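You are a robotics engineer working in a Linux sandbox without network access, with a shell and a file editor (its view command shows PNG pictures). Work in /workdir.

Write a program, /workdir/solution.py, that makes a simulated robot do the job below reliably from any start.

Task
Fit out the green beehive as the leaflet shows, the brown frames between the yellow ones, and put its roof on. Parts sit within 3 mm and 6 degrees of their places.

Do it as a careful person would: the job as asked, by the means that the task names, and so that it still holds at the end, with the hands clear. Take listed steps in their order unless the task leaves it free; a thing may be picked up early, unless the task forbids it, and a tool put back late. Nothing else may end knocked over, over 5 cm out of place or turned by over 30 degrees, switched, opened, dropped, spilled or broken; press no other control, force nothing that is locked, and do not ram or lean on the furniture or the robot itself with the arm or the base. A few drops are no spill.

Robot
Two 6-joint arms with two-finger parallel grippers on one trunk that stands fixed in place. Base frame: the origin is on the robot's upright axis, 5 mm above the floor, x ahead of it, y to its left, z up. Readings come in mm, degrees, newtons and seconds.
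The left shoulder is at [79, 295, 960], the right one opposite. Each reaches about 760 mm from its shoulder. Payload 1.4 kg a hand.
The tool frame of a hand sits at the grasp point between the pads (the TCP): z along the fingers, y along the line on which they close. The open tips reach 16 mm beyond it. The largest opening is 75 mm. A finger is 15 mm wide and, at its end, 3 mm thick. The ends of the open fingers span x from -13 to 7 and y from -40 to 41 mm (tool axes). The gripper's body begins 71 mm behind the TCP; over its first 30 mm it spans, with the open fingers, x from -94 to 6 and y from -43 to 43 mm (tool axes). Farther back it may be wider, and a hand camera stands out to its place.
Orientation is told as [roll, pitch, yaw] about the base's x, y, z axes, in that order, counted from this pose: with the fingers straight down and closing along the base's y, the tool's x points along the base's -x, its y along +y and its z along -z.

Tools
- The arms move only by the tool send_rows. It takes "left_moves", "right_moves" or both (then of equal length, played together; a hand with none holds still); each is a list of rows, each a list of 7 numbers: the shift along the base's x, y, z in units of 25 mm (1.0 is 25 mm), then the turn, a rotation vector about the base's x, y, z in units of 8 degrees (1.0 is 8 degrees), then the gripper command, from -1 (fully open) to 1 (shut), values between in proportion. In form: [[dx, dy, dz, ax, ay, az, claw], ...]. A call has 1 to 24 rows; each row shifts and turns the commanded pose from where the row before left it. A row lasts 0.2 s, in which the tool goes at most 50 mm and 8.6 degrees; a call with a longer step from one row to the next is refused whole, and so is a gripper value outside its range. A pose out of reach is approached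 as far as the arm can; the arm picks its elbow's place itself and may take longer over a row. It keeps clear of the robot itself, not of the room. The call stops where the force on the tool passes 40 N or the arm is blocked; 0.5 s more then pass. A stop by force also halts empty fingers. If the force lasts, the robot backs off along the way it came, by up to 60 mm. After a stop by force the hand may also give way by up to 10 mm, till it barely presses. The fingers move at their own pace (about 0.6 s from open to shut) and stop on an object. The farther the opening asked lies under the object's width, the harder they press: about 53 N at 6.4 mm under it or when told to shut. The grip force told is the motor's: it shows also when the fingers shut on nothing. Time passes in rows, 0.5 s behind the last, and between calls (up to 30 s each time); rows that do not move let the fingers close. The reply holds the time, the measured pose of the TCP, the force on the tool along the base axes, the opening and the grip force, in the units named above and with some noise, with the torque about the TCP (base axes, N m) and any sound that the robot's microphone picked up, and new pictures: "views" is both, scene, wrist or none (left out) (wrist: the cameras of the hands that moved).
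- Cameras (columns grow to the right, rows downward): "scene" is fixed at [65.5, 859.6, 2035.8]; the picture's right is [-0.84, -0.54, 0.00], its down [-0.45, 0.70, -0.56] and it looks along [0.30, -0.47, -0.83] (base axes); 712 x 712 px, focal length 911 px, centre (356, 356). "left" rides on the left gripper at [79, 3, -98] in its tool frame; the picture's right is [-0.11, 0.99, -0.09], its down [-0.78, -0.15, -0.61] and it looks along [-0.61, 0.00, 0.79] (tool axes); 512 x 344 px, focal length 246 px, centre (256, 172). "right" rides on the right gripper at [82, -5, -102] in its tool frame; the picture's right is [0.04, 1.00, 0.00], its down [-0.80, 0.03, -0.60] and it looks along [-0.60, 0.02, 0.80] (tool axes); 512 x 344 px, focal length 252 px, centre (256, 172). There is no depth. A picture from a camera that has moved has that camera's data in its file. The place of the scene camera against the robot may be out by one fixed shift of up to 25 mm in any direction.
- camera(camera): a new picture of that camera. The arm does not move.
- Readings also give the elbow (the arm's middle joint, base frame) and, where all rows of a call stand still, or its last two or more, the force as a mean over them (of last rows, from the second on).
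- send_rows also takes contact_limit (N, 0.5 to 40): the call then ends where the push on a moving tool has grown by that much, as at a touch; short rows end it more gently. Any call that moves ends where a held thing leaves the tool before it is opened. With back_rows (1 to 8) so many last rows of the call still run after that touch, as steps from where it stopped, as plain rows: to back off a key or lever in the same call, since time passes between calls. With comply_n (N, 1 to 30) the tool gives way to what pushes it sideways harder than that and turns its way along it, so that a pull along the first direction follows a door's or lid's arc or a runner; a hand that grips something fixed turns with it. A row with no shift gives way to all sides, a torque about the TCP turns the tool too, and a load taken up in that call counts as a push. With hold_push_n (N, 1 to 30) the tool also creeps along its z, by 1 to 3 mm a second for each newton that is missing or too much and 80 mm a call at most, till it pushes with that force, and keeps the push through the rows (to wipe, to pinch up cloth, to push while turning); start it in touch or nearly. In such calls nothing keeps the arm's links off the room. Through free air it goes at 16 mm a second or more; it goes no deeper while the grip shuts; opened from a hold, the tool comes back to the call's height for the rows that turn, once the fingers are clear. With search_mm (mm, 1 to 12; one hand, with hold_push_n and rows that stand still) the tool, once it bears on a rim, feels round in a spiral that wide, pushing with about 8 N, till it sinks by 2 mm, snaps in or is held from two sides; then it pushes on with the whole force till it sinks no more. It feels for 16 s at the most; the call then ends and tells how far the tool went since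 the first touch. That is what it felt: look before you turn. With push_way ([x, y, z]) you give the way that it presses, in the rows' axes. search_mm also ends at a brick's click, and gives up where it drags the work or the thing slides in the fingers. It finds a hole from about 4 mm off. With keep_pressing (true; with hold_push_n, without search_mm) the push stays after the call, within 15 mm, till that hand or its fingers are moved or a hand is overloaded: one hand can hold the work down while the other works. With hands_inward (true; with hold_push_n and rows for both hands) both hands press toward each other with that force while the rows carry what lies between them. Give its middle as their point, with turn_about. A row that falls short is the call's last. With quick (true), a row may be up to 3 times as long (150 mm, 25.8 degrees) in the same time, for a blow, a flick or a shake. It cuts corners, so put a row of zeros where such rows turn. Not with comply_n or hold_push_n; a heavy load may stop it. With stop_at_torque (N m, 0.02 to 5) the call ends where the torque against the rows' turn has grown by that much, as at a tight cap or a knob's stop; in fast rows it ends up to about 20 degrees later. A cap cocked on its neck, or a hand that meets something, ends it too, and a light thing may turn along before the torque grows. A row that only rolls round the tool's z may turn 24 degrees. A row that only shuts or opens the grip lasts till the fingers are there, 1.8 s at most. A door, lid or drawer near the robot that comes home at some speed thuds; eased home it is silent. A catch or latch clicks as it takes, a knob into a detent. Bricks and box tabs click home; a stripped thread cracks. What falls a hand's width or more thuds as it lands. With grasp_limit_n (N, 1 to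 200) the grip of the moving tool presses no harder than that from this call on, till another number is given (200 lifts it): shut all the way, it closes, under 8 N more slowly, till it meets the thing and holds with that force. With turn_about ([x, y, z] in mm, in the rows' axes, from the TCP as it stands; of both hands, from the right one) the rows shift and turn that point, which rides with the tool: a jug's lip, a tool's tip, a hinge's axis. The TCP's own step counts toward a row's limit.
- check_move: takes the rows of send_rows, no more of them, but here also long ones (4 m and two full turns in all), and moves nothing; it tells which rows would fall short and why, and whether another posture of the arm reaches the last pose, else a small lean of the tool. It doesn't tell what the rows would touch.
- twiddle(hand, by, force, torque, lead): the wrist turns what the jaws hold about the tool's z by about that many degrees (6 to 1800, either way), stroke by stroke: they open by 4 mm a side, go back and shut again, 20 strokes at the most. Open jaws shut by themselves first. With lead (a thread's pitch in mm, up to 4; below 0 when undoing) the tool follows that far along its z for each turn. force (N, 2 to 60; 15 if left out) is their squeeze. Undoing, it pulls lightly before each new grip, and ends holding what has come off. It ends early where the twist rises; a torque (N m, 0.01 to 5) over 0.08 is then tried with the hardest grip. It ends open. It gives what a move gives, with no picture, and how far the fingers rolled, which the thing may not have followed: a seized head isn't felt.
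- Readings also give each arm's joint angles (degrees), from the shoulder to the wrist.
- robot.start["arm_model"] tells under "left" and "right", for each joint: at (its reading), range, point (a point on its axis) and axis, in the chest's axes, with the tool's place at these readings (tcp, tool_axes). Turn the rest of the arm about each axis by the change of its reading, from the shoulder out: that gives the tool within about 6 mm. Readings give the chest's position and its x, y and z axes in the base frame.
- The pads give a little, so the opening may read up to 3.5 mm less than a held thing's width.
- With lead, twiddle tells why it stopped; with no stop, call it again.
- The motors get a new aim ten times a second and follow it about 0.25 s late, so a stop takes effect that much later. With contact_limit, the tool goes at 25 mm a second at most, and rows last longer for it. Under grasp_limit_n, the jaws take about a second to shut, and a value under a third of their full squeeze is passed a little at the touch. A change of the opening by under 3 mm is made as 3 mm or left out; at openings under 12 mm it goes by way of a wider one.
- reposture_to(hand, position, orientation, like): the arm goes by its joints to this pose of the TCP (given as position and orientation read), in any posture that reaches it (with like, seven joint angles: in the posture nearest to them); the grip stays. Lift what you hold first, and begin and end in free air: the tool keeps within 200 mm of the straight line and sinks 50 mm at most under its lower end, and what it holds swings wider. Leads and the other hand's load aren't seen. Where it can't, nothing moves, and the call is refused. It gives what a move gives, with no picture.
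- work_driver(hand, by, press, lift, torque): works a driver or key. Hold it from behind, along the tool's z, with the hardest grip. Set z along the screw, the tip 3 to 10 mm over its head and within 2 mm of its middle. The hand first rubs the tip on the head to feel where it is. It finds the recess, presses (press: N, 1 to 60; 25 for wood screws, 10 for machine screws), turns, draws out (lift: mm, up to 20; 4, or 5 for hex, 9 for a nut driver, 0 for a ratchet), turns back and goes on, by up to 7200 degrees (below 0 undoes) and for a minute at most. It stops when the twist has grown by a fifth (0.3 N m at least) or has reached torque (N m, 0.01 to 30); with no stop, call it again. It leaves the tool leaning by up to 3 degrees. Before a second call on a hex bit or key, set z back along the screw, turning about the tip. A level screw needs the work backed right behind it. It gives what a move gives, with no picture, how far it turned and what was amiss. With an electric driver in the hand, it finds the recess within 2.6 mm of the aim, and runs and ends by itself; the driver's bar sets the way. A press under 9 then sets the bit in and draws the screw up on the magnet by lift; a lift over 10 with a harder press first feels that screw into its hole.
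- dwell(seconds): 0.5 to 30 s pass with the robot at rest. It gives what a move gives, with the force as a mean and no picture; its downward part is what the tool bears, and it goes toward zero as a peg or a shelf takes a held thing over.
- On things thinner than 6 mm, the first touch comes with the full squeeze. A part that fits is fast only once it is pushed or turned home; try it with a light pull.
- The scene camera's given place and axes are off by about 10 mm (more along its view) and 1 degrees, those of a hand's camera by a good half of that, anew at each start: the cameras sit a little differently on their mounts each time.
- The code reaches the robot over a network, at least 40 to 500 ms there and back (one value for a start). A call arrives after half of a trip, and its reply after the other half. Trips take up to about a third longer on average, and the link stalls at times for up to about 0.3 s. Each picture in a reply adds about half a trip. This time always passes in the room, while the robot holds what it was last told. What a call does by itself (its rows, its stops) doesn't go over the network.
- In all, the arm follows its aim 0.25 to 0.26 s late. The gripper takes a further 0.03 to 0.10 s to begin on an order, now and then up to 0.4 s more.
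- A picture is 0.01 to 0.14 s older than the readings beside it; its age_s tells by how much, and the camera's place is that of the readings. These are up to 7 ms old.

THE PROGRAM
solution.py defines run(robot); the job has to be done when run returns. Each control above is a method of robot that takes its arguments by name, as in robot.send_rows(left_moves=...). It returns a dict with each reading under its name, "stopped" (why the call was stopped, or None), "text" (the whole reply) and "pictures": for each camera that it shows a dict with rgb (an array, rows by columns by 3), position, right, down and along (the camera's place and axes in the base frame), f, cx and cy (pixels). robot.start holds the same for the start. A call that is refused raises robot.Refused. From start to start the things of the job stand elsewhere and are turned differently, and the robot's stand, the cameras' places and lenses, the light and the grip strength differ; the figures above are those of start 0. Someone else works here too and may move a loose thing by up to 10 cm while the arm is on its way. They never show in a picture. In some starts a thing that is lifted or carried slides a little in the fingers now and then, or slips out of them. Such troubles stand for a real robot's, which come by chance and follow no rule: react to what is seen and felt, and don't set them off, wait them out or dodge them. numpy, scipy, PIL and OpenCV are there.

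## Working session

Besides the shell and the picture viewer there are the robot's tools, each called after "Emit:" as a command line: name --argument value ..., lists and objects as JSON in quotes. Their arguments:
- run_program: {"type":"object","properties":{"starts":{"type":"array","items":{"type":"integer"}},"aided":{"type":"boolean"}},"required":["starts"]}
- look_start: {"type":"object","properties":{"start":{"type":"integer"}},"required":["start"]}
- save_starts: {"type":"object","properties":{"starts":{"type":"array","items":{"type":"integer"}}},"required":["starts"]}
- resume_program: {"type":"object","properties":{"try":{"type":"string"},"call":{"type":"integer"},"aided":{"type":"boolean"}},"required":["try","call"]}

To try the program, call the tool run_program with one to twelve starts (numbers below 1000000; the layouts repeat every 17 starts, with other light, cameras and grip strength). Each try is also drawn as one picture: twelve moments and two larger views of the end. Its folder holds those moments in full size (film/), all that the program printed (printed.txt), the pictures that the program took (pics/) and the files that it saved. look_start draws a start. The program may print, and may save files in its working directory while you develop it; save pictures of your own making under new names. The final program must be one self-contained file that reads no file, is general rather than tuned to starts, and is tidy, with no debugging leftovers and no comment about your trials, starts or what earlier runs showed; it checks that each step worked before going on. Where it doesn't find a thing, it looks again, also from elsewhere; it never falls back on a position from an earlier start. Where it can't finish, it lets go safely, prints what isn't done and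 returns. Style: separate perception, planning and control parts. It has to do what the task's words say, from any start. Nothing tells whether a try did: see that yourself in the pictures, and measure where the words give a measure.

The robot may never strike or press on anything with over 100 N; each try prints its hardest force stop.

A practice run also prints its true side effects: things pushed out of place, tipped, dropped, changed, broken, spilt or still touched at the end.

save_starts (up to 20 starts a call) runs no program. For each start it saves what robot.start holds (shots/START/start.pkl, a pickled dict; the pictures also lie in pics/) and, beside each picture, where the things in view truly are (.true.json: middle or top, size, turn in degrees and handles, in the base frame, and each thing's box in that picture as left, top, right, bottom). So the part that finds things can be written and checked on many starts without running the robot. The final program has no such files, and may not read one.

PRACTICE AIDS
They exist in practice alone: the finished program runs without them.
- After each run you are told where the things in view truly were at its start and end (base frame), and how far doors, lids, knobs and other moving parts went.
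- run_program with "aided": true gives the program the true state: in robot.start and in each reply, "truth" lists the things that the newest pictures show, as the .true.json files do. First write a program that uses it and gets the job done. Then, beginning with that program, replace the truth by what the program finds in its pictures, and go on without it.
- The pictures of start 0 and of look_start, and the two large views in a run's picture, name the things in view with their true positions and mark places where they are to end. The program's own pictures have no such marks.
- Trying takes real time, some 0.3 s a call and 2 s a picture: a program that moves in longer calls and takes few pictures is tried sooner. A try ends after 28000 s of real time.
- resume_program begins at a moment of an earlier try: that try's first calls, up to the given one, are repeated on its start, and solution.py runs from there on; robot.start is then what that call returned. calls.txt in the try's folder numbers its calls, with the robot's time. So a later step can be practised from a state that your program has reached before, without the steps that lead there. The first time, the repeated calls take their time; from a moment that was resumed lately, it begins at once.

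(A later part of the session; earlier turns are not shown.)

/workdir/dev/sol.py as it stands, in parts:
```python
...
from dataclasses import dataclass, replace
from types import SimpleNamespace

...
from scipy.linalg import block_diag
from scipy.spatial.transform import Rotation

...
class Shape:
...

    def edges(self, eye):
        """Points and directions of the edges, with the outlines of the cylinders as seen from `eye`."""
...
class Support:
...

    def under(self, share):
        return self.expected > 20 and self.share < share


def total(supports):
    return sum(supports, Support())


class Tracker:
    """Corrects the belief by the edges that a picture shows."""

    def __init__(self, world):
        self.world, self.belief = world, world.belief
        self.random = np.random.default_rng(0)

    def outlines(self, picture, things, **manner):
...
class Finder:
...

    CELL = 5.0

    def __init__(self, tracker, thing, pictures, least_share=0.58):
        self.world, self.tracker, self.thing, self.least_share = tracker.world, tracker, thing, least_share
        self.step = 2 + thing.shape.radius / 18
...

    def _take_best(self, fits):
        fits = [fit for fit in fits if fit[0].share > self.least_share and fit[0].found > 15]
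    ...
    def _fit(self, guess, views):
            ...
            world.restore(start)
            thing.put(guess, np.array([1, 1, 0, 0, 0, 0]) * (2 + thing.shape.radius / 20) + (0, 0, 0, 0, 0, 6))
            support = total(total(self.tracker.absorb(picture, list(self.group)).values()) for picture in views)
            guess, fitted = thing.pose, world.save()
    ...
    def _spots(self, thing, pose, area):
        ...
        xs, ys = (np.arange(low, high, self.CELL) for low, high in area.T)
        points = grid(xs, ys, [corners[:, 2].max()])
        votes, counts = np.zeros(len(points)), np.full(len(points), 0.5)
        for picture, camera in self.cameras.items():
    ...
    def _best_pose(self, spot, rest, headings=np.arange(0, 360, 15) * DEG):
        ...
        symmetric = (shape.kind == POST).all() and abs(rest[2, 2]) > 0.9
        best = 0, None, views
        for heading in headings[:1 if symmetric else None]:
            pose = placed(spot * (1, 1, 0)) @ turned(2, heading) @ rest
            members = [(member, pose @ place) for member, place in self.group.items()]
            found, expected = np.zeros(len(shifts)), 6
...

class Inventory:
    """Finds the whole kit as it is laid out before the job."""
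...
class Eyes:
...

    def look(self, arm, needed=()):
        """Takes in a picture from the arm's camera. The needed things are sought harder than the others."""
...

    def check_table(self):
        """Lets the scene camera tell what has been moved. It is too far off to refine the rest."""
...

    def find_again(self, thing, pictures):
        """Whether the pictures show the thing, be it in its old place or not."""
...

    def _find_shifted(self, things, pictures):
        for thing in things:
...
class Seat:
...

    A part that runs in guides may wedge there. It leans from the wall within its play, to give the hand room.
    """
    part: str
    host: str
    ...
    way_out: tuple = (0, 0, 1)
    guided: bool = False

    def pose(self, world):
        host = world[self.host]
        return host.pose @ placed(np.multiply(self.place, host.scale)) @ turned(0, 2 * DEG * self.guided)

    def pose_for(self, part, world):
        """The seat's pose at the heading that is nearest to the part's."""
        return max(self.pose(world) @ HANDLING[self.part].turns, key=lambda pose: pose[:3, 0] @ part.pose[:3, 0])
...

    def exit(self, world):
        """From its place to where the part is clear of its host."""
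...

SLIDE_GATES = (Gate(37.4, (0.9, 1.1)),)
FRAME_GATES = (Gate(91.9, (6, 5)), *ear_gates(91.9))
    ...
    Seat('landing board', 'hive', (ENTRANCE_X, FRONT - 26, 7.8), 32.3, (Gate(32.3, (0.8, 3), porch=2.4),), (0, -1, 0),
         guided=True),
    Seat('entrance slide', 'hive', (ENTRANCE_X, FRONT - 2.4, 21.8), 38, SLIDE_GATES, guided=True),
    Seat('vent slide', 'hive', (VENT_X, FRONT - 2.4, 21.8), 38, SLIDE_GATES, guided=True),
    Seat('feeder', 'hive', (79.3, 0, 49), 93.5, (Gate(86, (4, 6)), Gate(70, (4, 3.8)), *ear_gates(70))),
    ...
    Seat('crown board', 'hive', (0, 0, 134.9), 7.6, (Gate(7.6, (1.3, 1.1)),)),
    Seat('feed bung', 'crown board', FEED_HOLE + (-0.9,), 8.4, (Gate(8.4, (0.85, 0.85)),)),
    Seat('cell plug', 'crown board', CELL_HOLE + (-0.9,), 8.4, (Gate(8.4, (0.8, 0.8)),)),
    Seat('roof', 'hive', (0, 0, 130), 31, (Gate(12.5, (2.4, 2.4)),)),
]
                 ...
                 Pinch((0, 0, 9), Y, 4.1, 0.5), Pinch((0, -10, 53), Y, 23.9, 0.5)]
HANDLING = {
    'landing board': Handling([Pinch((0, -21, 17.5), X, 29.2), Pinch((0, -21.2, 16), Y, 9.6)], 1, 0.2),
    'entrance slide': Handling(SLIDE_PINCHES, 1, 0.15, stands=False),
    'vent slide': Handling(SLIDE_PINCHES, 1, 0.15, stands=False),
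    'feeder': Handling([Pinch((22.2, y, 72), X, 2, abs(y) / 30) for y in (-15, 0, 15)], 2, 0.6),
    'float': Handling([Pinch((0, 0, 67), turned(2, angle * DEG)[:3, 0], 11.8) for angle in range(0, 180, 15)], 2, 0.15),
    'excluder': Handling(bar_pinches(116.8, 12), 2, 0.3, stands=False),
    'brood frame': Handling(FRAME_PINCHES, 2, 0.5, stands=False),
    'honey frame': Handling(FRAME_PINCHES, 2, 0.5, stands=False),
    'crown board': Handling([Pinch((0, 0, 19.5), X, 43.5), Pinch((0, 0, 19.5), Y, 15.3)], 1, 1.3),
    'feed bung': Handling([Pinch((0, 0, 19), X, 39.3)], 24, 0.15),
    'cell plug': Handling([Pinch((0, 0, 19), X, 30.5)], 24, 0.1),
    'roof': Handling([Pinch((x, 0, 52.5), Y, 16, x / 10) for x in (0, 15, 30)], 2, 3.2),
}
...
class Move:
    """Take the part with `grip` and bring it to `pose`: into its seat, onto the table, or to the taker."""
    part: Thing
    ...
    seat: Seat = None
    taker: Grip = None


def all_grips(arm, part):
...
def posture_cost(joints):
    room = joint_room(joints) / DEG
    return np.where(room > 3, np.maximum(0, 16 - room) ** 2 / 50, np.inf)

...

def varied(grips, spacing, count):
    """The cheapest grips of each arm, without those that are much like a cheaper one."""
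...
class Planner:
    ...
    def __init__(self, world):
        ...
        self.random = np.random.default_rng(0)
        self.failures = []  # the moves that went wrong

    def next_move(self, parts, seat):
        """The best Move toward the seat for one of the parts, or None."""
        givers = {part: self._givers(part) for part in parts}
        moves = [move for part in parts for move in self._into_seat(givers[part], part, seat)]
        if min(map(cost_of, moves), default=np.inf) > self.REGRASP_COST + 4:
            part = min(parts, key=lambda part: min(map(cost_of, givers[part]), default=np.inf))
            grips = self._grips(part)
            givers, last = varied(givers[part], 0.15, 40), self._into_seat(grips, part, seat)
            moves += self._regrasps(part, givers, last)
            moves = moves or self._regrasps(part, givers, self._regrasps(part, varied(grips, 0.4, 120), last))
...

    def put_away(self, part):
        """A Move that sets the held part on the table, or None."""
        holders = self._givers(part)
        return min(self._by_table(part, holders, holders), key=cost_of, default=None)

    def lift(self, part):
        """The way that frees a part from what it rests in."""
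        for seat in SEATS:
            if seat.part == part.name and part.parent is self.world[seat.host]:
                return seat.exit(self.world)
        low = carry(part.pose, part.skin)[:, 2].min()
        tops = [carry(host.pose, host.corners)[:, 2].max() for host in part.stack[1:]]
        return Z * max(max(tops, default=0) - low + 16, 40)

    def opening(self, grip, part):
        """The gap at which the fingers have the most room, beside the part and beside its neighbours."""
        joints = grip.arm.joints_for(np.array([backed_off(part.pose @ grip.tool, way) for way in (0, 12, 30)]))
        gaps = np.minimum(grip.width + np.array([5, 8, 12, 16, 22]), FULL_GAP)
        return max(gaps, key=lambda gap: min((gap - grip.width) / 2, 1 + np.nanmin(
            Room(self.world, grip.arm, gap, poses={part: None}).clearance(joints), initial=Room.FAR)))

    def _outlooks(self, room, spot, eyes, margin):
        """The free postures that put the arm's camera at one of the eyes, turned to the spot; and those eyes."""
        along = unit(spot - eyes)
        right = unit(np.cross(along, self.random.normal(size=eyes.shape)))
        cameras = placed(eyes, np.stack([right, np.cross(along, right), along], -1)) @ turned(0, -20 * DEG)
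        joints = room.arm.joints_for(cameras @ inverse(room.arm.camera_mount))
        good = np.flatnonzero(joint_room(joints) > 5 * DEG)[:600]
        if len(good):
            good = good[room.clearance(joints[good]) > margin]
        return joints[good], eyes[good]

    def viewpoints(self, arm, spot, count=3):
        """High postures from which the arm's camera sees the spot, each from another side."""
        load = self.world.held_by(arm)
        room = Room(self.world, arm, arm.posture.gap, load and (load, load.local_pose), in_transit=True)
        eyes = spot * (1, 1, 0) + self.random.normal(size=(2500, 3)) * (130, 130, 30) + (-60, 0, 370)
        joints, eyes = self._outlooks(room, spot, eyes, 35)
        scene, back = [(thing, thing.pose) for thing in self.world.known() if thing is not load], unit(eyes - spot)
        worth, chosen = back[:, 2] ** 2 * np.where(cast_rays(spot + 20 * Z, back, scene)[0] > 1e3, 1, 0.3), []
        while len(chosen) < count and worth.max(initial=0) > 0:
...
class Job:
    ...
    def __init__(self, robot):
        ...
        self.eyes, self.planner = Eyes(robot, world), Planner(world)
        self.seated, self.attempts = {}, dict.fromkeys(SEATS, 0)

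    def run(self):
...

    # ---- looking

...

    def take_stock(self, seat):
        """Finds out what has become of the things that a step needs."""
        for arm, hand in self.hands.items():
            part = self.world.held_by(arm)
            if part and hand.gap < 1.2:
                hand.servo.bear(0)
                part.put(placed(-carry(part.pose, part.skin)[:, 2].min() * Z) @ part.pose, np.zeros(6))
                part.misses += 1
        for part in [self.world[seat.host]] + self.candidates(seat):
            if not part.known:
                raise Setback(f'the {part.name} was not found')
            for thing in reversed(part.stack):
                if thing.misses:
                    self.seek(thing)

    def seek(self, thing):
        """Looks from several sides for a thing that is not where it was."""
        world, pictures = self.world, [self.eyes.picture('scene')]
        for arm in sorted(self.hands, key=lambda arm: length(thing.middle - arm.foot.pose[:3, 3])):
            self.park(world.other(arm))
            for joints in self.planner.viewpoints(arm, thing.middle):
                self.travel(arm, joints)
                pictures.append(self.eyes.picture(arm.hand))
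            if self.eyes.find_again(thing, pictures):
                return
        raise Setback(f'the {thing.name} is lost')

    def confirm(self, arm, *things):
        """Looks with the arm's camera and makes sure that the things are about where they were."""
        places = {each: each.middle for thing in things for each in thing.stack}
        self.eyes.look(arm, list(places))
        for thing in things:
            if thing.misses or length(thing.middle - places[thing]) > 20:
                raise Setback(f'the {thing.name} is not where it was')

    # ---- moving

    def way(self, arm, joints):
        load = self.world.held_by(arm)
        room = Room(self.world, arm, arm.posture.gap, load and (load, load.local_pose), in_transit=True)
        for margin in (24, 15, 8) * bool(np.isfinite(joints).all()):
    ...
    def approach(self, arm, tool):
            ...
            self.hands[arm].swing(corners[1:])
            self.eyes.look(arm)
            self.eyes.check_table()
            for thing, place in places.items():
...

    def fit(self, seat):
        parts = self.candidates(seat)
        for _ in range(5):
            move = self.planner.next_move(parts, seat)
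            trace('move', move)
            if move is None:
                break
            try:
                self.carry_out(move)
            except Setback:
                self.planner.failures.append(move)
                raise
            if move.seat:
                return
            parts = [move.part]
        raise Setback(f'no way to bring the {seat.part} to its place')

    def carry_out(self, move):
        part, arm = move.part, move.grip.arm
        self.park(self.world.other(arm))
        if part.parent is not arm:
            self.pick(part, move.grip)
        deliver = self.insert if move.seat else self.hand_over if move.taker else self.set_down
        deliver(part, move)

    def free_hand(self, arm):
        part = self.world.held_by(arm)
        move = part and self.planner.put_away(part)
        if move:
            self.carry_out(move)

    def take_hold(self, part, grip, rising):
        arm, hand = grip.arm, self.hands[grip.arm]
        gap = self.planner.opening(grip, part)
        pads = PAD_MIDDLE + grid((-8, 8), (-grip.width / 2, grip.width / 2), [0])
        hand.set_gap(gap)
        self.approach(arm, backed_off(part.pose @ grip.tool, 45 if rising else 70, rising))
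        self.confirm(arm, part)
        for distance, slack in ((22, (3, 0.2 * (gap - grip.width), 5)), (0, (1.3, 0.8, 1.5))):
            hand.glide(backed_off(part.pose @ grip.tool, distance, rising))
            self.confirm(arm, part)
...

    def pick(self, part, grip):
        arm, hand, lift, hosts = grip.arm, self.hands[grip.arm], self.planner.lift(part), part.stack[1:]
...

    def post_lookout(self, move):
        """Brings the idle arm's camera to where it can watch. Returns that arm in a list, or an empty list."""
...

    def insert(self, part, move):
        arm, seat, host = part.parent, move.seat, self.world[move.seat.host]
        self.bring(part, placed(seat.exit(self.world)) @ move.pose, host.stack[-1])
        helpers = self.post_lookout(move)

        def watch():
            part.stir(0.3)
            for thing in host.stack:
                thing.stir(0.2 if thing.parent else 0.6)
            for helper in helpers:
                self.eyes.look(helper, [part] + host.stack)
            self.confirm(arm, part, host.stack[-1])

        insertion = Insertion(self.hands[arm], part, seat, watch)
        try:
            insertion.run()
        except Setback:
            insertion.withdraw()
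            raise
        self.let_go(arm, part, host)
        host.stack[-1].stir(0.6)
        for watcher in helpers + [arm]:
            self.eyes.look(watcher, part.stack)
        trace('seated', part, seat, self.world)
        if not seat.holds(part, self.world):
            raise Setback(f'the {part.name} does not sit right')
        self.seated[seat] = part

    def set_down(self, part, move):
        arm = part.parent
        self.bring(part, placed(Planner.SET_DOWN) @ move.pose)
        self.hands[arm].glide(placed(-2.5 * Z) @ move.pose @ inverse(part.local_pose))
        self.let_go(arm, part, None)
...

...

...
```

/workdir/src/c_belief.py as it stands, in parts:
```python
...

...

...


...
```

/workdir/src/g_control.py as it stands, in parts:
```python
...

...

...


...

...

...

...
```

```bash
cd /workdir/dev; python - <<'E'
from ed import rep, span
rep('g','''def pull_out(hand, part, way, guided):
    tool = placed(way) @ hand.arm.pose
    if guided:
        hand.wriggle(tool, sway_of(part, Z))
    else:
        hand.glide(tool)
''','''def pull_out(hand, part, way, sway_axis):
    tool = placed(way) @ hand.arm.pose
    if sway_axis is None:
        hand.glide(tool)
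    else:
        hand.wriggle(tool, sway_of(part, sway_axis))
''','''max(length(way_out) - done, 0), self.seat.guided)''','''max(length(way_out) - done, 0),
                 self.own_axes[1] if self.seat.guided else None)''')
rep('e','''It leans from the wall within its play, to give the hand room.
''','''It leans from the wall within its play, to give the hand room.
    A part that stops short is pushed down with each of `pushes` newtons in turn.
''','''    guided: bool = False

''','''    guided: bool = False
    pushes: tuple = (0, 2, 5)

    @property
    def tight(self):
        return max(self.pushes) > 10

''','''    def exit(self, world):''','''    def has_taken(self, part, world):
        """Whether the part has passed the last gate."""
        misses = carry(part.pose, part.corners) - carry(self.pose_for(part, world), part.corners)
        way_out = unit(self.exit(world))
        return (misses @ way_out).max() < self.gates[-1].distance * part.scale - 2 * (1 + self.gates[-1].porch) \\
            and length(np.cross(misses.mean(0), way_out)) < 4.5

    def exit(self, world):''',
'''         guided=True),
''','''         guided=True, pushes=(0, 0, 0)),
''',"(ENTRANCE_X, FRONT - 2.4, 21.8), 38, SLIDE_GATES, guided=True)","(ENTRANCE_X, FRONT - 2.4, 21.8), **SLIDE_WAY)",
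"(VENT_X, FRONT - 2.4, 21.8), 38, SLIDE_GATES, guided=True)","(VENT_X, FRONT - 2.4, 21.8), **SLIDE_WAY)",
"SLIDE_GATES = (Gate(37.4, (0.9, 1.1)),)","SLIDE_WAY = dict(depth=38, gates=(Gate(37.4, (0.9, 1.1)),), guided=True, pushes=(0, 0.5, 2, 5))\nPLUG_WAY = dict(depth=8.4, gates=(Gate(8.4, (0.85, 0.85)),), pushes=(2, 6, 12, 20, 25))",
"FEED_HOLE + (-0.9,), 8.4, (Gate(8.4, (0.85, 0.85)),))","FEED_HOLE + (-0.9,), **PLUG_WAY)","CELL_HOLE + (-0.9,), 8.4, (Gate(8.4, (0.8, 0.8)),))","CELL_HOLE + (-0.9,), **PLUG_WAY)",
"(0, 0, 130), 31, (Gate(12.5,","(0, 0, 131.8), 29.2, (Gate(10.7,",
"for y in (-15, 0, 15)], 2, 0.6)","for y in (-15, 0, 15)], 2, 0.75)","12), 2, 0.3, stands","12), 2, 0.35, stands",
"'brood frame': Handling(FRAME_PINCHES, 2, 0.5","'brood frame': Handling(FRAME_PINCHES, 2, 0.7","'honey frame': Handling(FRAME_PINCHES, 2, 0.5","'honey frame': Handling(FRAME_PINCHES, 2, 0.85",
"15.3)], 1, 1.3)","15.3)], 1, 1.4)","30)], 2, 3.2)","30)], 2, 3.6)",
'''    room = joint_room(joints) / DEG
    return np.where(room > 3, np.maximum(0, 16 - room) ** 2 / 50, np.inf)''','''    """Joints near their limits cost, and so does a stretched elbow, with which the arm cannot move finely."""
    room, stretch = joint_room(joints) / DEG, np.maximum(0, 60 - joints[..., 2] / DEG)
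    return np.where(room > 3, np.maximum(0, 16 - room) ** 2 / 50 + stretch ** 2 / 600, np.inf)''')
# vision
rep('d','''    def under(self, share):
        return self.expected > 20 and self.share < share


def total(supports):
    return sum(supports, Support())
''','''    def under(self, share):
        return self.expected > 20 and self.share < share

    def beats(self, other):
        return self.share > max(other.share + 0.07, 0.5) and self.found > other.found + 3


def total(supports):
    return sum(supports, Support())


def support_for(things, findings):
    """The things' summed Support in the findings of several pictures."""
    return total(finding.get(thing, Support()) for finding in findings for thing in things)
''')
span('d','    def look(self, arm','    def check_table(','''    def look(self, arms, needed=()):
        """Takes in pictures from the arms' cameras. The needed things are sought harder than the others."""
        pictures = [self.picture(arm.hand) for arm in arms]
        findings, strays = self._follow(pictures, needed), []
        for thing in self.world.known():
            support = support_for([thing], findings)
            if support.under(0.38):
                thing.misses += 1
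            elif support.share > 0.48:
                thing.misses = 0
            if thing.parent is None and thing.misses < 4 and support.under(0.55 if thing in needed else 0.35):
                strays.append(thing)
        if strays:
            self._find_shifted(strays, pictures + [self.picture('scene')])

''')
span('d','    def find_again(','    def _find_shifted(','''    def examine(self, thing, pictures, seat=None):
        """Returns the thing's Support. It counts as in the seat unless the pictures clearly say otherwise."""
        world, start = self.world, self.world.save()
        support = support_for([thing], self._follow(pictures, thing.stack))
        if seat:
            elsewhere = world.save()
            world.restore(start)
            thing.put(seat.pose_for(thing, world), np.zeros(6), world[seat.host])
            thing.stir(1)
            seated = support_for([thing], self._follow(pictures, thing.stack[1:]))
            trace('examine', thing.name, f'{support.share:.2f}/{support.expected:.0f} {seated.share:.2f}/{seated.expected:.0f}')
            if not support.beats(seated):
                return seated
            world.restore(elsewhere)
        return support

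    def search(self, thing, pictures):
        """Whether the pictures show the thing in a new place."""
        finder = Finder(self.tracker, thing, pictures)
        return finder.find_shifted() or finder.find(around(thing.middle, 200))

    def _follow(self, pictures, needed):
        """What the tracker finds in each picture. Needed things that fit badly may have slid."""
        world, start = self.world, self.world.save()
        findings, best = [self.tracker.absorb(picture) for picture in pictures], world.save()
        for amount in (3, 10):
            doubtful = [thing for thing in needed if any(support_for([thing], [each]).under(0.62) for each in findings)]
            if doubtful:
                world.restore(start)
                for thing in doubtful:
                    thing.stir(amount)
                trial = [self.tracker.absorb(picture) for picture in pictures]
                if support_for(doubtful, trial).beats(support_for(doubtful, findings)):
                    findings, best = trial, world.save()
        world.restore(best)
        return findings

''')
E
cat rp.py | head -40
```

```text
import sys,pickle,time,glob; sys.path.insert(0,'/workdir/dev')
from tworld import *
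def calls_of(run):
    d=glob.glob(f'/workdir/runs/{run}')[0]; L=pickle.load(open(d+'/log.pkl','rb'))
    files={c:sorted(glob.glob(f'{d}/pics/*_{c}.png'),key=lambda f:int(f.split('/')[-1].split('_')[0])) for c in('left','right','scene')}
    for _,_,r in L['calls']:
        if isinstance(r,dict):
            for c,p in r['pictures'].items(): p['file']=files[c].pop(0) if files[c] else None
    return d,L['calls'],L['notes']
def with_rgb(d,i,r):
    r=dict(r); r['pictures']={c:{**p,'rgb':cv2.imread(p['file'])[:,:,::-1].copy()} for c,p in r['pictures'].items()}; return r
def overlay(W,pic,sc=2,things=None,mask=True):
    im=cv2.resize((np.clip(pic.colours,0,1)**.85*255).astype(np.uint8)[:,:,::-1],None,fx=sc,fy=sc,interpolation=cv2.INTER_CUBIC).copy()
    sv=W.save()
    with W.at(pic.postures):
        for o in Tracker(W).outlines(pic,things or W.known(),spacing=3):
            m=Matches(o,3); _,w=m.pull(o.pixels,.8)
            for p,wi,w0 in zip(o.pixels,w,o.weights): cv2.circle(im,tuple((((p+.5)*sc-.5)*8).round().astype(int)),6,(0,255,0) if wi>.5*w0 else (0,0,255),-1,cv2.LINE_AA,3)
    W.restore(sv)
    if mask:
        h=cv2.resize(pic.hidden,None,fx=sc,fy=sc,interpolation=cv2.INTER_NEAREST); im[(cv2.dilate(h,np.ones((2,2)))-h)>0]=(255,128,0)
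    return im[::-1,::-1].copy() if pic.size[0]==512 else cv2.copyMakeBorder(cv2.resize(im,(int(344*sc),)*2,interpolation=cv2.INTER_AREA),0,0,0,int(512*sc)-int(344*sc),cv2.BORDER_CONSTANT)
def tile(ims,cols,out='/workdir/tmp/a.png',labels=None):
    ims=list(ims)
    for i,im in enumerate(ims): cv2.putText(im,str(labels[i] if labels else i),(5,18),0,.6,(0,255,255),2)
    while len(ims)%cols: ims.append(ims[0]*0)
    cv2.imwrite(out,np.vstack([np.hstack(ims[k:k+cols]) for k in range(0,len(ims),cols)]))
def errors(W,truth):
    out=[]
    for t in W.things:
        c=[u for u in truth if NAMES.get(u['name'],u['name'])==t.name]
        if not t.known: out.append(t.name+' MISSING'); continue
        if not c: continue
        p=carry(inverse(W.base.pose),t.middle[None])[0]; u=min(c,key=lambda u:length(u['centre']-p)); e=p-u['centre']
        per=360 if t.name in('hive','crown board','landing board','entrance slide','vent slide') else 180
        yaw=(np.degrees(np.arctan2(t.pose[1,0],t.pose[0,0]))-u['yaw']+per/2)%per-per/2
        if any(k in t.name for k in('bung','plug')): yaw=0
        out.append((t.name,e,yaw))
    return out
```

```bash
cd /workdir/dev; python - <<'E'
from ed import rep, span
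rep('a','from scipy.spatial.transform','from scipy.spatial import ConvexHull\nfrom scipy.spatial.transform')
rep('b','''    def edges(self, eye):''','''    def rests(self):
        """The turns in which the shape can lie on a table, the steadiest first."""
        planes = ConvexHull(self.skin - self.core).equations
        normals, heights = planes[:, :3], -planes[:, 3]
        steady = ((normals * heights[:, None]) @ normals.T < heights + 0.05).all(1)
        round_one, downs = (self.kind == POST).all(), []
        for down in normals[steady][np.argsort(heights[steady])]:
            if all((abs(down[2] - other[2]) if round_one else length(down - other)) > 0.25 for other in downs):
                downs.append(down)
        return [turned(1, np.arccos(np.clip(-z, -1, 1))) @ turned(2, -np.arctan2(y, x)) for x, y, z in downs[:6]]

    def edges(self, eye):''')
rep('c','''    def note_table(self):''','''    def bearer(self, thing, pose, depth):
        """Another thing into which this one, at that pose, reaches by more than `depth`; or None."""
        middle = carry(pose, thing.corners).mean(0)
        depths = {other: overlap(thing, pose, other, other.pose) for other in self.known() if thing not in other.stack
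                  and length(other.middle - middle) < 1.1 * (other.shape.radius + thing.shape.radius)}
        return max((other for other in depths if depths[other] > depth), key=lambda other: other.shape.radius,
                   default=None)

    def let_fall(self, thing):
        """Puts a thing where it would come to rest if it fell straight down."""
        for drop in np.arange(0, max(carry(thing.pose, thing.skin)[:, 2].min(), 1), 2):
            bearer = self.bearer(thing, placed(-(drop + 3) * Z) @ thing.pose, 2.5)
            if bearer:
                break
        thing.put(placed(-drop * Z) @ thing.pose, np.zeros(6), bearer)
        thing.loosen((4, 4, 3, 3, 3, 5), placed(thing.middle))

    def note_table(self):''')
rep('d','''    CELL = 5.0

''','''    CELL = 5.0
    FREEDOM = np.array([1, 1, 0, 0, 0, 1])

''','''            thing.put(guess, np.array([1, 1, 0, 0, 0, 0]) * (2 + thing.shape.radius / 20) + (0, 0, 0, 0, 0, 6))
''','''            thing.put(guess, np.zeros(6))
            thing.loosen(self.FREEDOM * np.repeat((2 + thing.shape.radius / 20, 6), 3), placed(thing.middle))
''','''        points = grid(xs, ys, [corners[:, 2].max()])
''','''        points = self._on_ground(grid(xs, ys, [0])) + corners[:, 2].max() * Z
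''','''            pose = placed(spot * (1, 1, 0)) @ turned(2, heading) @ rest
''','''            pose = placed(foot) @ turned(2, heading) @ rest
''','''        best = 0, None, views
''','''        best, foot = (0, None, views), np.median(self._on_ground(spot + shifts), 0)
''','''    def _take_best(self, fits):''','''    def _on_ground(self, points):
        return points * (1, 1, 0)

    def _take_best(self, fits):''','''class Inventory:''','''class FallenFinder(Finder):
    """Looks for a thing that may lie on any of its sides, and on other things."""

    FREEDOM = np.array([1, 1, 1, 1.3, 1.3, 1])

    def find_near(self, reach):
        thing = self.thing
        rests = [placed(-carry(turn, thing.skin)[:, 2].min() * Z) @ turn for turn in thing.shape.rests()]
        if not self.find(around(thing.middle, reach), rests):
            return False
        thing.put(thing.pose, np.full(6, 1.5), self.world.bearer(thing, thing.pose, -2.5), placed(thing.middle))
        return True

    def _on_ground(self, points):
        sky = points.mean(0) + 1e4 * Z
        rays = unit(points - sky)
        return sky + rays * np.minimum(cast_rays(sky, rays, self.scene)[0], -sky[2] / rays[:, 2])[:, None]


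class Inventory:''','''        finder = Finder(self.tracker, thing, pictures)
        return finder.find_shifted() or finder.find(around(thing.middle, 200))
''','''        return thing.parent is None and Finder(self.tracker, thing, pictures).find_shifted() \\
            or FallenFinder(self.tracker, thing, pictures).find_near(reach)
''','def search(self, thing, pictures):','def search(self, thing, pictures, reach):')
# planning
rep('e','''HANDLING = {
''','''HANDLING = {
    'hive': Handling([Pinch((x, FRONT + 3.3, 135), Y, 6.7, abs(x) / 20) for x in (-73, -39, -5, 28, 58)]
                     + [Pinch((x, FRONT + 3.3, 141), Y, 6.7, 3) for x in (-39, -5, 28)], 1, 0),
    'rack': Handling([Pinch((x, 59.7, 106), Y, 8.6, abs(x) / 20) for x in (-76, -38, 0, 38, 76)]
                     + [Pinch((x, 59.7, 70), X, 9, 4) for x in (-92.5, 92.5)], 2, 0),
    'holder': Handling([Pinch((x, 4.9, 20), Y, 17.4, abs(x) / 20) for x in (-45, 0, 45)], 1, 0),
''',"Pinch((0, -21.2, 16), Y, 9.6)], 1, 0.2),","Pinch((0, -21.2, 16), Y, 9.6)]\n                              + [Pinch((x, 0, 5), Y, 52, 6) for x in (-26, 26)], 1, 0.2),",
"for y in (-15, 0, 15)], 2, 0.75)","for y in (-15, 0, 15)]\n                       + [Pinch((0, 58, 76.8), Z, 13.7, 6), Pinch((0, 36, 30), X, 46.4, 4)], 2, 0.75)",
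'''    taker: Grip = None
''','''    taker: Grip = None
    hauled: bool = False
''',"into its seat, onto the table, or to the taker.","into its seat, onto or along the table, or to a taker.",
'''        self.failures = []  # the moves that went wrong
''','''        self.failures = []  # the moves that went wrong
        self.first_poses = {}  # of the things that may still be hauled

    def order(self):
        """The seats in the leaflet's order. Its two slides share a step, so one that stands loose can go first."""
        def in_slot(seat):
            slide = self.world[seat.part]
            return slide.parent is None or abs(slide.local_pose[1, 3] - 4.9) < 4

        return SEATS[:1] + sorted(SEATS[1:3], key=in_slot) + SEATS[3:]
''')
span('e','    def put_away(','    def lift(','''    def put_away(self, part):
        """A Move that sets the held part on the table, or else on whatever is under it."""
        arm, holders = part.parent, self._givers(part)
        poses = placed(np.outer(np.arange(0, 400, 3), -Z)) @ part.pose
        joints = np.nan_to_num(arm.joints_for(poses @ holders[0].tool))
        gaps = Room(self.world, arm, arm.posture.gap, (part, part.local_pose)).clearance(joints)
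        lowest = poses[max(np.argmin((gaps > 0) & (joint_room(joints) > 0)) - 1, 0)]
        return min(self._by_table(part, holders, holders), key=cost_of, default=Move(part, holders[0], lowest, 0))

    def picking_cost(self, part):
        return least_cost(self._givers(part))

    def placing_cost(self, part, seat):
        return least_cost(self._into_seat(self._grips(part), part, seat))

    def haul(self, things, rating):
        """A Move that hauls one of the things a little way, so that `rating` gives much less; or None."""
        options, enough = [], rating() - 2
        for thing in set(things) & set(self.first_poses):
            for pose in self._places_near(thing):
                with self.world.supposing(thing, pose):
                    options.append((rating(), thing, pose))
        for cost, thing, pose in sorted(options, key=lambda option: option[0])[:10]:
            grips = varied(self._givers(thing), 0.15, 15) if cost < enough else []
            with self.world.supposing(thing, pose):
                moves = [Move(thing, grip, pose, grip.cost + self._rate_tools(
                    grip.arm, grip.width, (pose @ grip.tool)[None], thing, 0 * Z)[0], hauled=True) for grip in grips]
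            if np.isfinite(least_cost(moves)):
                return min(moves, key=cost_of)
        return None

    def _places_near(self, thing):
        """Free poses a little way off, none of which has the thing much farther from where it first stood."""
        world, first, middle = self.world, self.first_poses[thing], placed(thing.middle)
        shifts = placed(turned(2, np.arange(0, 360, 30) * DEG)[:, :3, 0] * 36)
        poses = (shifts[:, None] @ middle @ turned(2, np.array([-14, 0, 14]) * DEG) @ inverse(middle) @ thing.pose)
        poses = poses.reshape(-1, 4, 4)
        strayed, strays = twist_of(inverse(first) @ thing.pose), twist_of(inverse(first) @ poses)
        poses = poses[(length(strays[:, :3]) < max(40, length(strayed[:3]))) & (np.abs(strays[:, 5]) < 20 * DEG)
                      & (world.overhang(carry(poses, thing.corners)).max(1) < 15)]
        return [pose for pose in poses if not world.bearer(thing, pose, -8)
                and not world.bearer(thing, between(thing.pose, pose, 3)[1], -4)]

''')
rep('e','''def varied(''','''def least_cost(options):
    return min(map(cost_of, options), default=np.inf)


def varied(''',"if min(map(cost_of, moves), default=np.inf) >","if least_cost(moves) >","key=lambda part: min(map(cost_of, givers[part]), default=np.inf))","key=lambda part: least_cost(givers[part]))")
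rep('c','''    @contextmanager
    def at(''','''    @contextmanager
    def supposing(self, thing, pose):
        """Thinks of a thing as standing elsewhere for a while."""
        now = self.save()
        thing.put(pose, np.zeros(6))
        try:
            yield
        finally:
            self.restore(now)

    @contextmanager
    def at(''')
# job
span('h','    def run(self):','    # ---- looking','''    def run(self):
        with suppress(Setback):
            self.survey()
        self.planner.first_poses = {thing: thing.pose for thing in self.world.known() if thing.parent is None}
        order = self.planner.order()
        while seats := [seat for seat in order if seat not in self.seated]:
            if self.attempts[seats[0]] == self.ATTEMPTS:
                print('Not done:', ', '.join(seat.part for seat in seats))
                break
            self.attempt(seats[0])
        self.clear_hands()

    def attempt(self, seat):
        self.attempts[seat] += 1
        try:
            self.take_stock(seat)
            self.fit(seat)
        except Setback as setback:
            print(f'Setback: {setback}.')
            trace('SETBACK', setback)
        for arm, hand in self.hands.items():
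            part = self.world.held_by(arm)
            if part and hand.gap < 1.2:
                hand.servo.bear(0)
                self.world.let_fall(part)
                part.misses += 1
        with suppress(Setback):
            self.review()

    def clear_hands(self):
        for arm in sorted(self.hands, key=lambda arm: not self.world.held_by(arm)) * 3:
            with suppress(Setback):
                self.free_hand(arm)
        for arm in list(self.hands) * 2:
            with suppress(Setback):
                self.park(arm)

''')
span('h','    def take_stock(','    # ---- moving','''    def take_stock(self, seat):
        """Finds out what has become of the things that a step needs."""
        for arm in self.hands:
            if self.world.held_by(arm) not in self.candidates(seat):
                self.free_hand(arm)
        for part in [self.world[seat.host]] + self.candidates(seat):
            if not part.known:
                raise Setback(f'the {part.name} was not found')
            for thing in reversed(part.stack):
                if thing.misses and thing.parent not in self.hands and not self.seek(thing):
                    raise Setback(f'the {thing.name} is lost')

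    def review(self):
        """Looks closely at the fitted parts that seem out of place. Those that are have to be fitted again."""
        if any(part and not HANDLING[part.name].stands for part in map(self.world.held_by, self.hands)):
            return
        for seat, part in list(self.seated.items()):
            if part.misses > 1 and part not in self.obscure or not seat.holds(part, self.world):
                if not self.seek(part, seat):
                    print(f'The {part.name} cannot be made out in its place, nor elsewhere.')
                    self.obscure.add(part)
                trace('seated', part, seat, self.world)
                if not seat.holds(part, self.world):
                    print(f'Setback: the {part.name} does not sit right.')
                    trace('SETBACK', f'the {part.name} does not sit right')
                    del self.seated[seat]

    def seek(self, thing, seat=None):
        """Looks from several sides for a thing that may not be where it was. Returns whether it was found."""
        world, pictures = self.world, []
        for arm in sorted(self.hands, key=lambda arm: (bool(world.held_by(arm)),
                                                       length(thing.middle - arm.foot.pose[:3, 3]))):
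            self.park(world.other(arm))
            for joints in self.planner.viewpoints(arm, thing.middle):
                with suppress(Setback):
                    self.travel(arm, joints)
                    pictures.append(self.eyes.picture(arm.hand))
            support = self.eyes.examine(thing, pictures, seat)
            found = support.share > 0.55 or seat and not support.under(0.45) \\
                or self.eyes.search(thing, pictures + [self.eyes.picture('scene')], 60 * len(pictures) + 20)
            trace('sought', thing.name, f'{support.share:.2f}/{support.expected:.0f}', found, thing.middle.round())
            if found:
                thing.misses = 0
                return True
        return False

    def confirm(self, arms, *things):
        """Looks with the arms' cameras and makes sure that the things are about where they were."""
        places = {each: each.middle for thing in things for each in thing.stack}
        self.eyes.look(arms, list(places))
        for thing in things:
            if thing.misses and thing.parent not in self.hands or length(thing.middle - places[thing]) > 20:
                raise Setback(f'the {thing.name} is not where it was')

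''')
rep('h',"self.seated, self.attempts = {}, dict.fromkeys(SEATS, 0)","self.seated, self.attempts = {}, dict.fromkeys(SEATS, 0)\n        self.obscure = set()  # fitted parts that the cameras cannot make out",
"            self.eyes.look(arm)\n","            self.eyes.look([arm])\n")
span('h','    def fit(self, seat):','    def take_hold(','''    def fit(self, seat):
        parts = self.candidates(seat)
        self.keep_hive_in_reach()
        for _ in range(5):
            move = self.planner.next_move(parts, seat) or self.making_room(parts[0], seat)
            if move is None:
                break
            self.carry_out(move)
            if move.seat:
                return
            parts = [move.part] if move.part in parts else parts
        raise Setback(f'no way to bring the {seat.part} to its place')

    def keep_hive_in_reach(self):
        """Of all parts the roof needs the most reach, and the hive can be hauled only while it is open."""
        hive, roof = self.world['hive'], self.world['roof']
        rating = partial(self.planner.placing_cost, roof, SEATS[-1])
        if roof.known and not any(map(self.world.held_by, self.hands)) and rating() > 4:
            move = self.planner.haul([hive], rating)
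            if move:
                self.carry_out(move)

    def making_room(self, part, seat):
        """A Move that hauls something nearer or out of the way, or None."""
        if part.parent in self.hands:
            return self.planner.put_away(part) if HANDLING[part.name].stands else None
        rating, spot = max((partial(self.planner.picking_cost, part), part.middle),
                           (partial(self.planner.placing_cost, part, seat), seat.pose(self.world)[:3, 3]),
                           key=lambda pair: pair[0]())
        things = sorted((thing for thing in self.world.known() if thing.parent is None),
                        key=lambda thing: length(thing.middle - spot) - thing.shape.radius)
        return self.planner.haul(things[:3], rating)

    def carry_out(self, move):
        part, arm = move.part, move.grip.arm
        trace('move', move)
        try:
            self.park(self.world.other(arm))
            if move.hauled:
                return self.haul(part, move)
            if part.parent is not arm:
                self.pick(part, move)
            deliver = self.insert if move.seat else self.hand_over if move.taker else self.set_down
            return deliver(part, move)
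        except Setback:
            self.planner.failures.append(move)
            raise

    def free_hand(self, arm):
        part = self.world.held_by(arm)
        if part:
            self.carry_out(self.planner.put_away(part))

''')
span('h','    def pick(self','    def post_lookout(','''    def pick(self, part, move):
        """Takes hold of a part and lifts it, unless it only needs pushing home."""
        arm, lift, hosts = move.grip.arm, self.planner.lift(part), part.stack[1:]
        self.take_hold(part, move.grip, 1)
        if not (move.seat and move.seat.has_taken(part, self.world)):
            pull_out(self.hands[arm], part, lift, Z if 'slide' in part.name else None)
        for thing in hosts + [part]:
            thing.stir(1.5)
        self.confirm([arm], part)
        trace('lifted', part, move.grip)

    def haul(self, thing, move):
        arm = move.grip.arm
        self.take_hold(thing, move.grip, 1)
        del self.planner.first_poses[thing]
        try:
            for pose in between(thing.pose, move.pose, 3)[1:]:
                self.hands[arm].glide(pose @ inverse(thing.local_pose), free=False)
            self.hands[arm].insist(arm.joints_for(move.pose @ inverse(thing.local_pose)))
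        finally:
            self.let_go(arm, thing, None)
        self.confirm([arm], thing)
        trace('hauled', (twist_of(inverse(move.pose) @ thing.pose) / np.repeat((1, DEG), 3)).round(1))

    def bring(self, part, pose):
        self.approach(part.parent, pose @ inverse(part.local_pose))
        part.stir(1)

''')
span('h','    def insert(self','def run(robot)','''    def insert(self, part, move):
        world, arm, seat, host = self.world, part.parent, move.seat, self.world[move.seat.host]
        if not seat.has_taken(part, world):
            self.bring(part, placed(seat.exit(world)) @ move.pose)
            self.eyes.look([arm], [part] + host.stack)
        watchers = [arm] + self.post_lookout(move)

        def watch():
            part.stir(0.3)
            for thing in host.stack:
                thing.stir(0.2 if thing.parent else 0.6)
            self.confirm(watchers, part, host.stack[-1])

        insertion = Insertion(self.hands[arm], part, seat, watch)
        watch()
        if part.misses and not self.eyes.find_in_hand(part, watchers):
            raise Setback(f'the {part.name} cannot be made out in the hand')
        try:
            insertion.run()
        except Setback:
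            # Pulling a tight part out again would lift its host.
            if not (seat.tight and seat.has_taken(part, world)):
                insertion.withdraw()
                raise
        self.let_go(arm, part, host)
        host.stack[-1].stir(0.6)
        part.misses = 2 * self.eyes.examine(part, [self.eyes.picture(each.hand) for each in watchers], seat).under(0.45)
        trace('seated', part, seat, world)
        self.seated[seat] = part

    def set_down(self, part, move):
        arm = part.parent
        self.bring(part, placed(Planner.SET_DOWN) @ move.pose)
        self.confirm([arm], part)
        self.hands[arm].glide(placed(-2.5 * Z) @ move.pose @ inverse(part.local_pose), free=False)
        self.let_go(arm, part, None)
        self.confirm([arm], part)

    def hand_over(self, part, move):
        giver = part.parent
        self.bring(part, move.pose)
        self.confirm([giver], part)
        self.take_hold(part, move.taker, 0)
        self.let_go(giver, part, None, 0)
        part.stir(1.5)
        self.confirm([move.taker.arm], part)


''')
import glob
p=glob.glob('/workdir/src/h_*')[0]; s=open(p).read().replace("self.confirm(arm, part)","self.confirm([arm], part)"); open(p,'w').write(s)
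rep('a','from types import','from functools import partial\nfrom types import')
E
```

```text
(no output)
```

```bash
cd /workdir/dev; python - <<'E'
from ed import rep, span
rep('h','''        if part.misses and not self.eyes.find_in_hand(part, watchers):
            raise Setback(f'the {part.name} cannot be made out in the hand')
''','',
'''                if thing.misses and thing.parent not in self.hands and not self.seek(thing):
                    raise Setback(f'the {thing.name} is lost')
''','''                if self.is_amiss(thing) and not self.seek(thing):
                    if thing is part and thing.parent not in self.hands and thing not in self.seated.values():
                        raise Setback(f'the {thing.name} is lost')
                    self.obscure.add(thing)
''','''    def take_stock(self''','''    def is_amiss(self, thing, times=1):
        return thing.misses >= times and thing not in self.obscure

    def take_stock(self''',"if part.misses > 1 and part not in self.obscure or not","if self.is_amiss(part, 2) or not",
"if thing.misses and thing.parent not in self.hands or length","if self.is_amiss(thing) or length",
"# fitted parts that the cameras cannot make out","# things that the cameras make out neither where they should be nor elsewhere",
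"self.seek(part, seat)","self.seek(part)","def seek(self, thing, seat=None):","def seek(self, thing):",
'''        for arm in sorted(self.hands, key=lambda arm: (bool(world.held_by(arm)),
                                                       length(thing.middle - arm.foot.pose[:3, 3]))):
            self.park(world.other(arm))
''','''        seat = next((seat for seat, part in self.seated.items() if part is thing), None)
        loose = thing.parent not in self.hands
        for arm in sorted(set(self.hands) - {thing.parent},
                          key=lambda arm: (bool(world.held_by(arm)), length(thing.middle - arm.foot.pose[:3, 3]))):
            if loose:
                self.park(world.other(arm))
''',"or self.eyes.search(thing","or loose and self.eyes.search(thing",
'''@ move.pose)
        self.confirm([arm], part)
''','''@ move.pose)
        self.eyes.look([arm], [part])
''','''        arm = move.grip.arm
        self.take_hold(thing, move.grip, 1)
        del self.planner.first_poses[thing]
        try:
            for pose in between(thing.pose, move.pose, 3)[1:]:
                self.hands[arm].glide(pose @ inverse(thing.local_pose), free=False)
            self.hands[arm].insist(arm.joints_for(move.pose @ inverse(thing.local_pose)))
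        finally:
            self.let_go(arm, thing, None)
''','''        arm = move.grip.arm
        self.take_hold(thing, move.grip, 1)
        del self.planner.first_poses[thing]
        try:
            self.hands[arm].tug(move.pose @ inverse(thing.local_pose))
        finally:
            self.let_go(arm, thing, None)
            thing.put(moved(twist_of(thing.pose) * (1, 1, 0, 0, 0, 1)), (4, 4, 0, 0, 0, 3))
''')
rep('g','''    def settle(self''','''    def tug(self, tool):
        """Goes to a tool pose against a drag, by leading the joints ever farther ahead."""
        goal = ahead = self.arm.joints_for(tool)
        for _ in range(4):
            self.follow(np.linspace(self.joints, ahead, 12)[1:])
            if length((self.arm.pose - tool)[:3, 3]) < 6:
                return
            ahead = ahead + 0.7 * (goal - self.joints)

    def settle(self''')
span('/workdir/dev/tr.py','def _logged_follow','Eyes._follow = ','''def _logged_follow(self, pictures, needed):
    before = _zlib.compress(pickle.dumps(state_of(self.world)), 1); s = _follow(self, pictures, needed)
    for p in pictures: NOTES.append((p.call, getattr(p.carrier, 'hand', 'scene'), before, self.world.belief.mean.copy(), {h: vars(q) for h, q in p.postures.items()}, p.surface_mean))
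    LAST[0] = ' '.join(f'{t.name[:5]}:' + ','.join(f'{f[t].share*100:.0f}/{f[t].expected:.0f}' if t in f else '-' for f in s) for t in self.world.things if t in needed or support_for([t], s).under(.45))
    return s
_shoot, _develop = Eyes.shoot, Eyes.develop
def _shoot2(self, camera): return {**_shoot(self, camera), 'call': len(ROBOT.calls) - 1}
def _develop2(self, shot): p = _develop(self, shot); p.call = shot['call']; return p
Eyes.shoot, Eyes.develop = _shoot2, _develop2
''')
rep('/workdir/dev/tr.py',"if m.taker else 'table')","if m.taker else 'haul' if m.hauled else 'table')")
rep('/workdir/dev/st.py','''_,cam,st,mean=notes[i]
    W=world_from(pickle.loads(zlib.decompress(st))); pic=picture_at(W,run,i)
''','''_,cam,st,mean,*x=notes[i]
    W=world_from(pickle.loads(zlib.decompress(st)))
    for h,q in (x[0].items() if x else ()): W.arms[h].posture=Posture(**q)
    pic=picture_at(W,run,i)
    if x: pic.surface_mean=x[1]
''')
E
cd ..; . ./env.sh; python build.py; python dev/lint.py; cat dev/mock.py | cut -c1-200
```

```text
undefined {}
unused ['args', '_']
long [1465] lines 2855
import sys; sys.path.insert(0,'/workdir/dev')
from tworld import *
import sol
class Mock:
    class Refused(Exception): pass
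    def __init__(s,n):
        s.start=pickle.load(open(f'/workdir/shots/{n}/start.pkl','rb')); s.cmd={h:read_tool(s.start,h) for h in SIDES}; s.gap={h:75. for h in SIDES}; s.width={h:0 for h in SIDES}; s.q={h:read_joints(s
    def reply(s):
        r={'stopped':None}
        for h,side in SIDES.items():
            q=s.q[h]; T=link_frames(q)[6]; d=q/DEG
            r[h+'_position']=T[:3,3]+SHOULDERS[h]; r[h+'_orientation']=Rotation.from_matrix(T[:3,:3]@np.diag([-1,1,-1])).as_euler('xyz',degrees=True)
            r[h+'_joint angles']=[-side*d[0],d[1],0,d[2],d[3],90+side*d[4],side*d[5]]; r[h+'_finger_gap']=s.gap[h]
        return r
    def send_rows(s,**kw):
        s.n+=1
        for k,rows in kw.items():
            h=k.split('_')[0]
            if h not in SIDES: continue
            for row in rows:
                row=np.array(row); assert length(row[:3])<=2 and length(row[3:6])<=8.6/8,row
                c=s.cmd[h]; s.cmd[h]=placed(c[:3,3]+25*row[:3],Rotation.from_rotvec(row[3:6]*8*DEG).as_matrix()@c[:3,:3])
                a=solve_joints(s.cmd[h]); lag=(Servo.FRICTION+Servo.LOAD_FRICTION*np.abs(gravity_torques(link_frames(s.q[h]))))/Servo.STIFFNESS
                s.q[h]=np.clip(s.q[h],a-lag,a+lag)
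            g=37.5*(1-row[6])
            if g>s.width[h]: s.width[h]=s.width[h]*(s.gap[h]>s.width[h])
            s.gap[h]=max(g,s.width[h])
        return s.reply()
def play(n,verbose=False):
    R=Mock(n); W=true_world(n); W.note_table(); old=sol.World; sol.World=lambda:W; J=Job(R); sol.World=old
    def look(*a,**k): R.pics+=1; return {}
    J.survey=lambda:None; J.eyes.look=J.eyes.check_table=look
    th=J.take_hold
    def take(part,grip,rising):
        sg=J.hands[grip.arm].set_gap
        def set_gap(g):
            if g==0: R.width[grip.arm.hand]=max(grip.width-1,1.5)
            sg(g)
        J.hands[grip.arm].set_gap=set_gap
        try: th(part,grip,rising)
        finally: del J.hands[grip.arm].set_gap
    J.take_hold=take
    t=time.time(); J.run(); print(n,'calls',R.n,'pics',R.pics,'open',len(J.open_seats()),round(time.time()-t))
if __name__=='__main__':
    for n in sys.argv[1:]: play(int(n))
```

```bash
cd /workdir; . ./env.sh; cd dev; python - <<'E'
from ed import rep
rep('/workdir/dev/mock.py',"J.eyes.look=J.eyes.check_table=look","J.eyes.look=J.eyes.check_table=J.eyes.picture=look; J.eyes.examine=lambda *a:Support(100,80)\n    sol.trace=lambda w,*a: w=='move' and not a[0].seat and print('   ',a[0].part.name,'haul' if a[0].hauled else 'hand' if a[0].taker else 'table',round(a[0].cost,1))","len(J.open_seats())","14-len(J.seated)")
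E
cd ..; (python dev/mock.py 3 > tmp/m3.txt 2>&1 &) ; cat > tmp/ph.py <<'E'
import sys; sys.path.insert(0,'/workdir/dev')
from st import *
tilt=lambda g: f"{g.arm.hand[0]}{np.degrees(np.arctan2(-g.tool[2,0],-g.tool[2,2])):.0f}w{g.width:.0f}{carry(g.tool,PAD_MIDDLE[None])[0].round()}"
for a in sys.argv[1:]:
    run,i,k=a.split(':'); W,_,_=state(run.replace('_','_start'),int(i)); P=Planner(W); seat=SEATS[int(k)]; P.first_poses={t:t.pose for t in W.known() if t.parent is None}
    part=[t for t in W.named(seat.part) if t.parent is not W[seat.host]][0]; J=Job.__new__(Job); J.world=W; J.planner=P; J.hands=list(W.arms.values()); t=time.time()
    m=J.making_room(part,seat); print(a,round(P.picking_cost(part),1),round(P.placing_cost(part,seat),1),round(time.time()-t),m and (m.part.name,tilt(m.grip),round(m.cost,1),(m.pose-m.part.pose)[:2,3].round(),round(twist_of(m.pose@inverse(m.part.pose))[5]/DEG)))
    if m:
        with W.supposing(m.part,m.pose): print('   ',round(P.picking_cost(part),1),round(P.placing_cost(part,seat),1))
E
python tmp/ph.py 015_53:870:13 015_53:640:13 015_53:50:13 015_57:990:9 015_54:50:13; sleep 20; cat tmp/m3.txt
```

```text
015_53:870:13 0.4 inf 3 None
015_53:640:13 0.4 inf 3 None
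015_53:50:13 0.4 0.5 6 None
015_57:990:9 inf 3.0 35 ('rack', 'r40w8[  0.  58. 103.]', np.float64(1.3), array([-31., -18.]), 14)
    1.7 3.0
015_54:50:13 0.0 5.7 5 ('hive', 'l28w7[ -5. -68. 137.]', np.float64(1.3), array([-37.,   4.]), 14)
    0.0 0.9
    hive haul 0.9
Setback: the landing board does not sit right.
Setback: the landing board does not sit right.
Setback: the landing board does not sit right.
Setback: the landing board does not sit right.
Setback: the landing board does not sit right.
Setback: the landing board does not sit right.
Setback: the landing board does not sit right.
Setback: the landing board does not sit right.
Not done: landing board, entrance slide, vent slide, feeder, float, excluder, brood frame, brood frame, honey frame, honey frame, crown board, feed bung, cell plug, roof
3 calls 175 pics 125 open 14 13
```

```bash
cd /workdir; . ./env.sh; cd dev; python - <<'E'
from ed import rep
rep('/workdir/dev/mock.py',"J.eyes.examine=lambda *a:Support(100,80)","J.eyes.examine=lambda t,p,s:t.put(s.pose_for(t,W),np.zeros(6),W[s.host]) or Support(100,80)")
E
cd ..; (python dev/mock.py 3 > tmp/m3.txt 2>&1 &) ; cat > tmp/pi.py <<'E'
import sys; sys.path.insert(0,'/workdir/dev')
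from st import *
for a in sys.argv[1:]:
    run,i=a.split(':'); W,_,_=state(run.replace('_','_start'),int(i)); P=Planner(W); P.first_poses={t:t.pose for t in W.known() if t.parent is None}; h=W['hive']; o=[]
    for pose in P._places_near(h):
        d=(pose-h.pose)[:2,3].round(); a=round(twist_of(pose@inverse(h.pose))[5]/DEG)
        with W.supposing(h,pose): o.append((round(P.placing_cost(W['roof'],SEATS[-1]),1),*d,a))
    print(i,h.pose[:2,3].round(),P.placing_cost(W['roof'],SEATS[-1]),len(o),np.array(sorted(o)[:3]).tolist(),len(P._givers(h)),[(t.name,t.middle[:2].round().tolist()) for t in W.known() if t.parent is None and overlap(h,h.pose,t,t.pose)>-60 and t is not h])
E
python tmp/pi.py 015_53:120 015_53:400 015_53:640 015_53:870; sleep 45; cat tmp/m3.txt
```

```text
120 [ 609. -166.] inf 0 [] 114 [('rack', [467.0, -413.0]), ('holder', [636.0, 74.0])]
400 [ 609. -166.] inf 0 [] 64 [('rack', [467.0, -413.0]), ('holder', [629.0, 72.0])]
640 [ 610. -166.] inf 0 [] 76 [('rack', [467.0, -413.0]), ('holder', [629.0, 72.0])]
870 [ 610. -164.] inf 0 [] 0 [('rack', [468.0, -412.0]), ('holder', [631.0, 73.0])]
    hive haul 0.9
    entrance slide hand 13.4
    entrance slide hand 6.5
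    vent slide hand 13.9
    vent slide hand 6.4
    honey frame hand 12.4
3 calls 417 pics 324 open 0 40
```

```bash
cd /workdir; . ./env.sh; cd dev; python - <<'E'
from ed import rep,span
span('c','    def bearer(self','    def let_fall(','''    def overlaps(self, thing, pose):
        """How deep the thing, at that pose, would reach into each of its neighbours."""
        middle = carry(pose, thing.corners).mean(0)
        return {other: overlap(thing, pose, other, other.pose) for other in self.known() if thing not in other.stack
                and length(other.middle - middle) < 1.1 * (other.shape.radius + thing.shape.radius)}

    def bearer(self, thing, pose, least_depth):
        """The biggest neighbour into which the thing, at that pose, would reach so deep; or None."""
        return max((other for other, depth in self.overlaps(thing, pose).items() if depth > least_depth),
                   key=lambda other: other.shape.radius, default=None)

''')
span('e','        poses = poses[(length(strays','    def lift(','''        poses = poses[(length(strays[:, :3]) < max(40, length(strayed[:3]))) & (np.abs(strays[:, 5]) < 20 * DEG)]

        def tightness(pose):
            return max(-8, world.overhang(carry(pose, thing.corners)).max() - 25, *world.overlaps(thing, pose).values())

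        now = max([-8, *world.overlaps(thing, thing.pose).values()])
        return [pose for pose in poses if all(tightness(step) < now + 2 for step in between(thing.pose, pose, 3)[1:])]

''')
rep('e','''        options, enough = [], rating() - 2
''','''        options, enough = [], rating() - 2
        self.world.note_table()
''')
E
cd ..; python build.py; sed -i 's/P=Planner(W);/P=Planner(W); W.note_table();/' tmp/pi.py; python tmp/pi.py 015_53:120 015_53:640
```

```text
120 [ 609. -166.] inf 13 [[1.0, -37.0, -4.0, -14.0], [1.1, -32.0, 14.0, -14.0], [1.5, -19.0, 27.0, -14.0]] 114 [('rack', [467.0, -413.0]), ('holder', [636.0, 74.0])]
640 [ 610. -166.] inf 0 [] 76 [('rack', [467.0, -413.0]), ('holder', [629.0, 72.0])]
```

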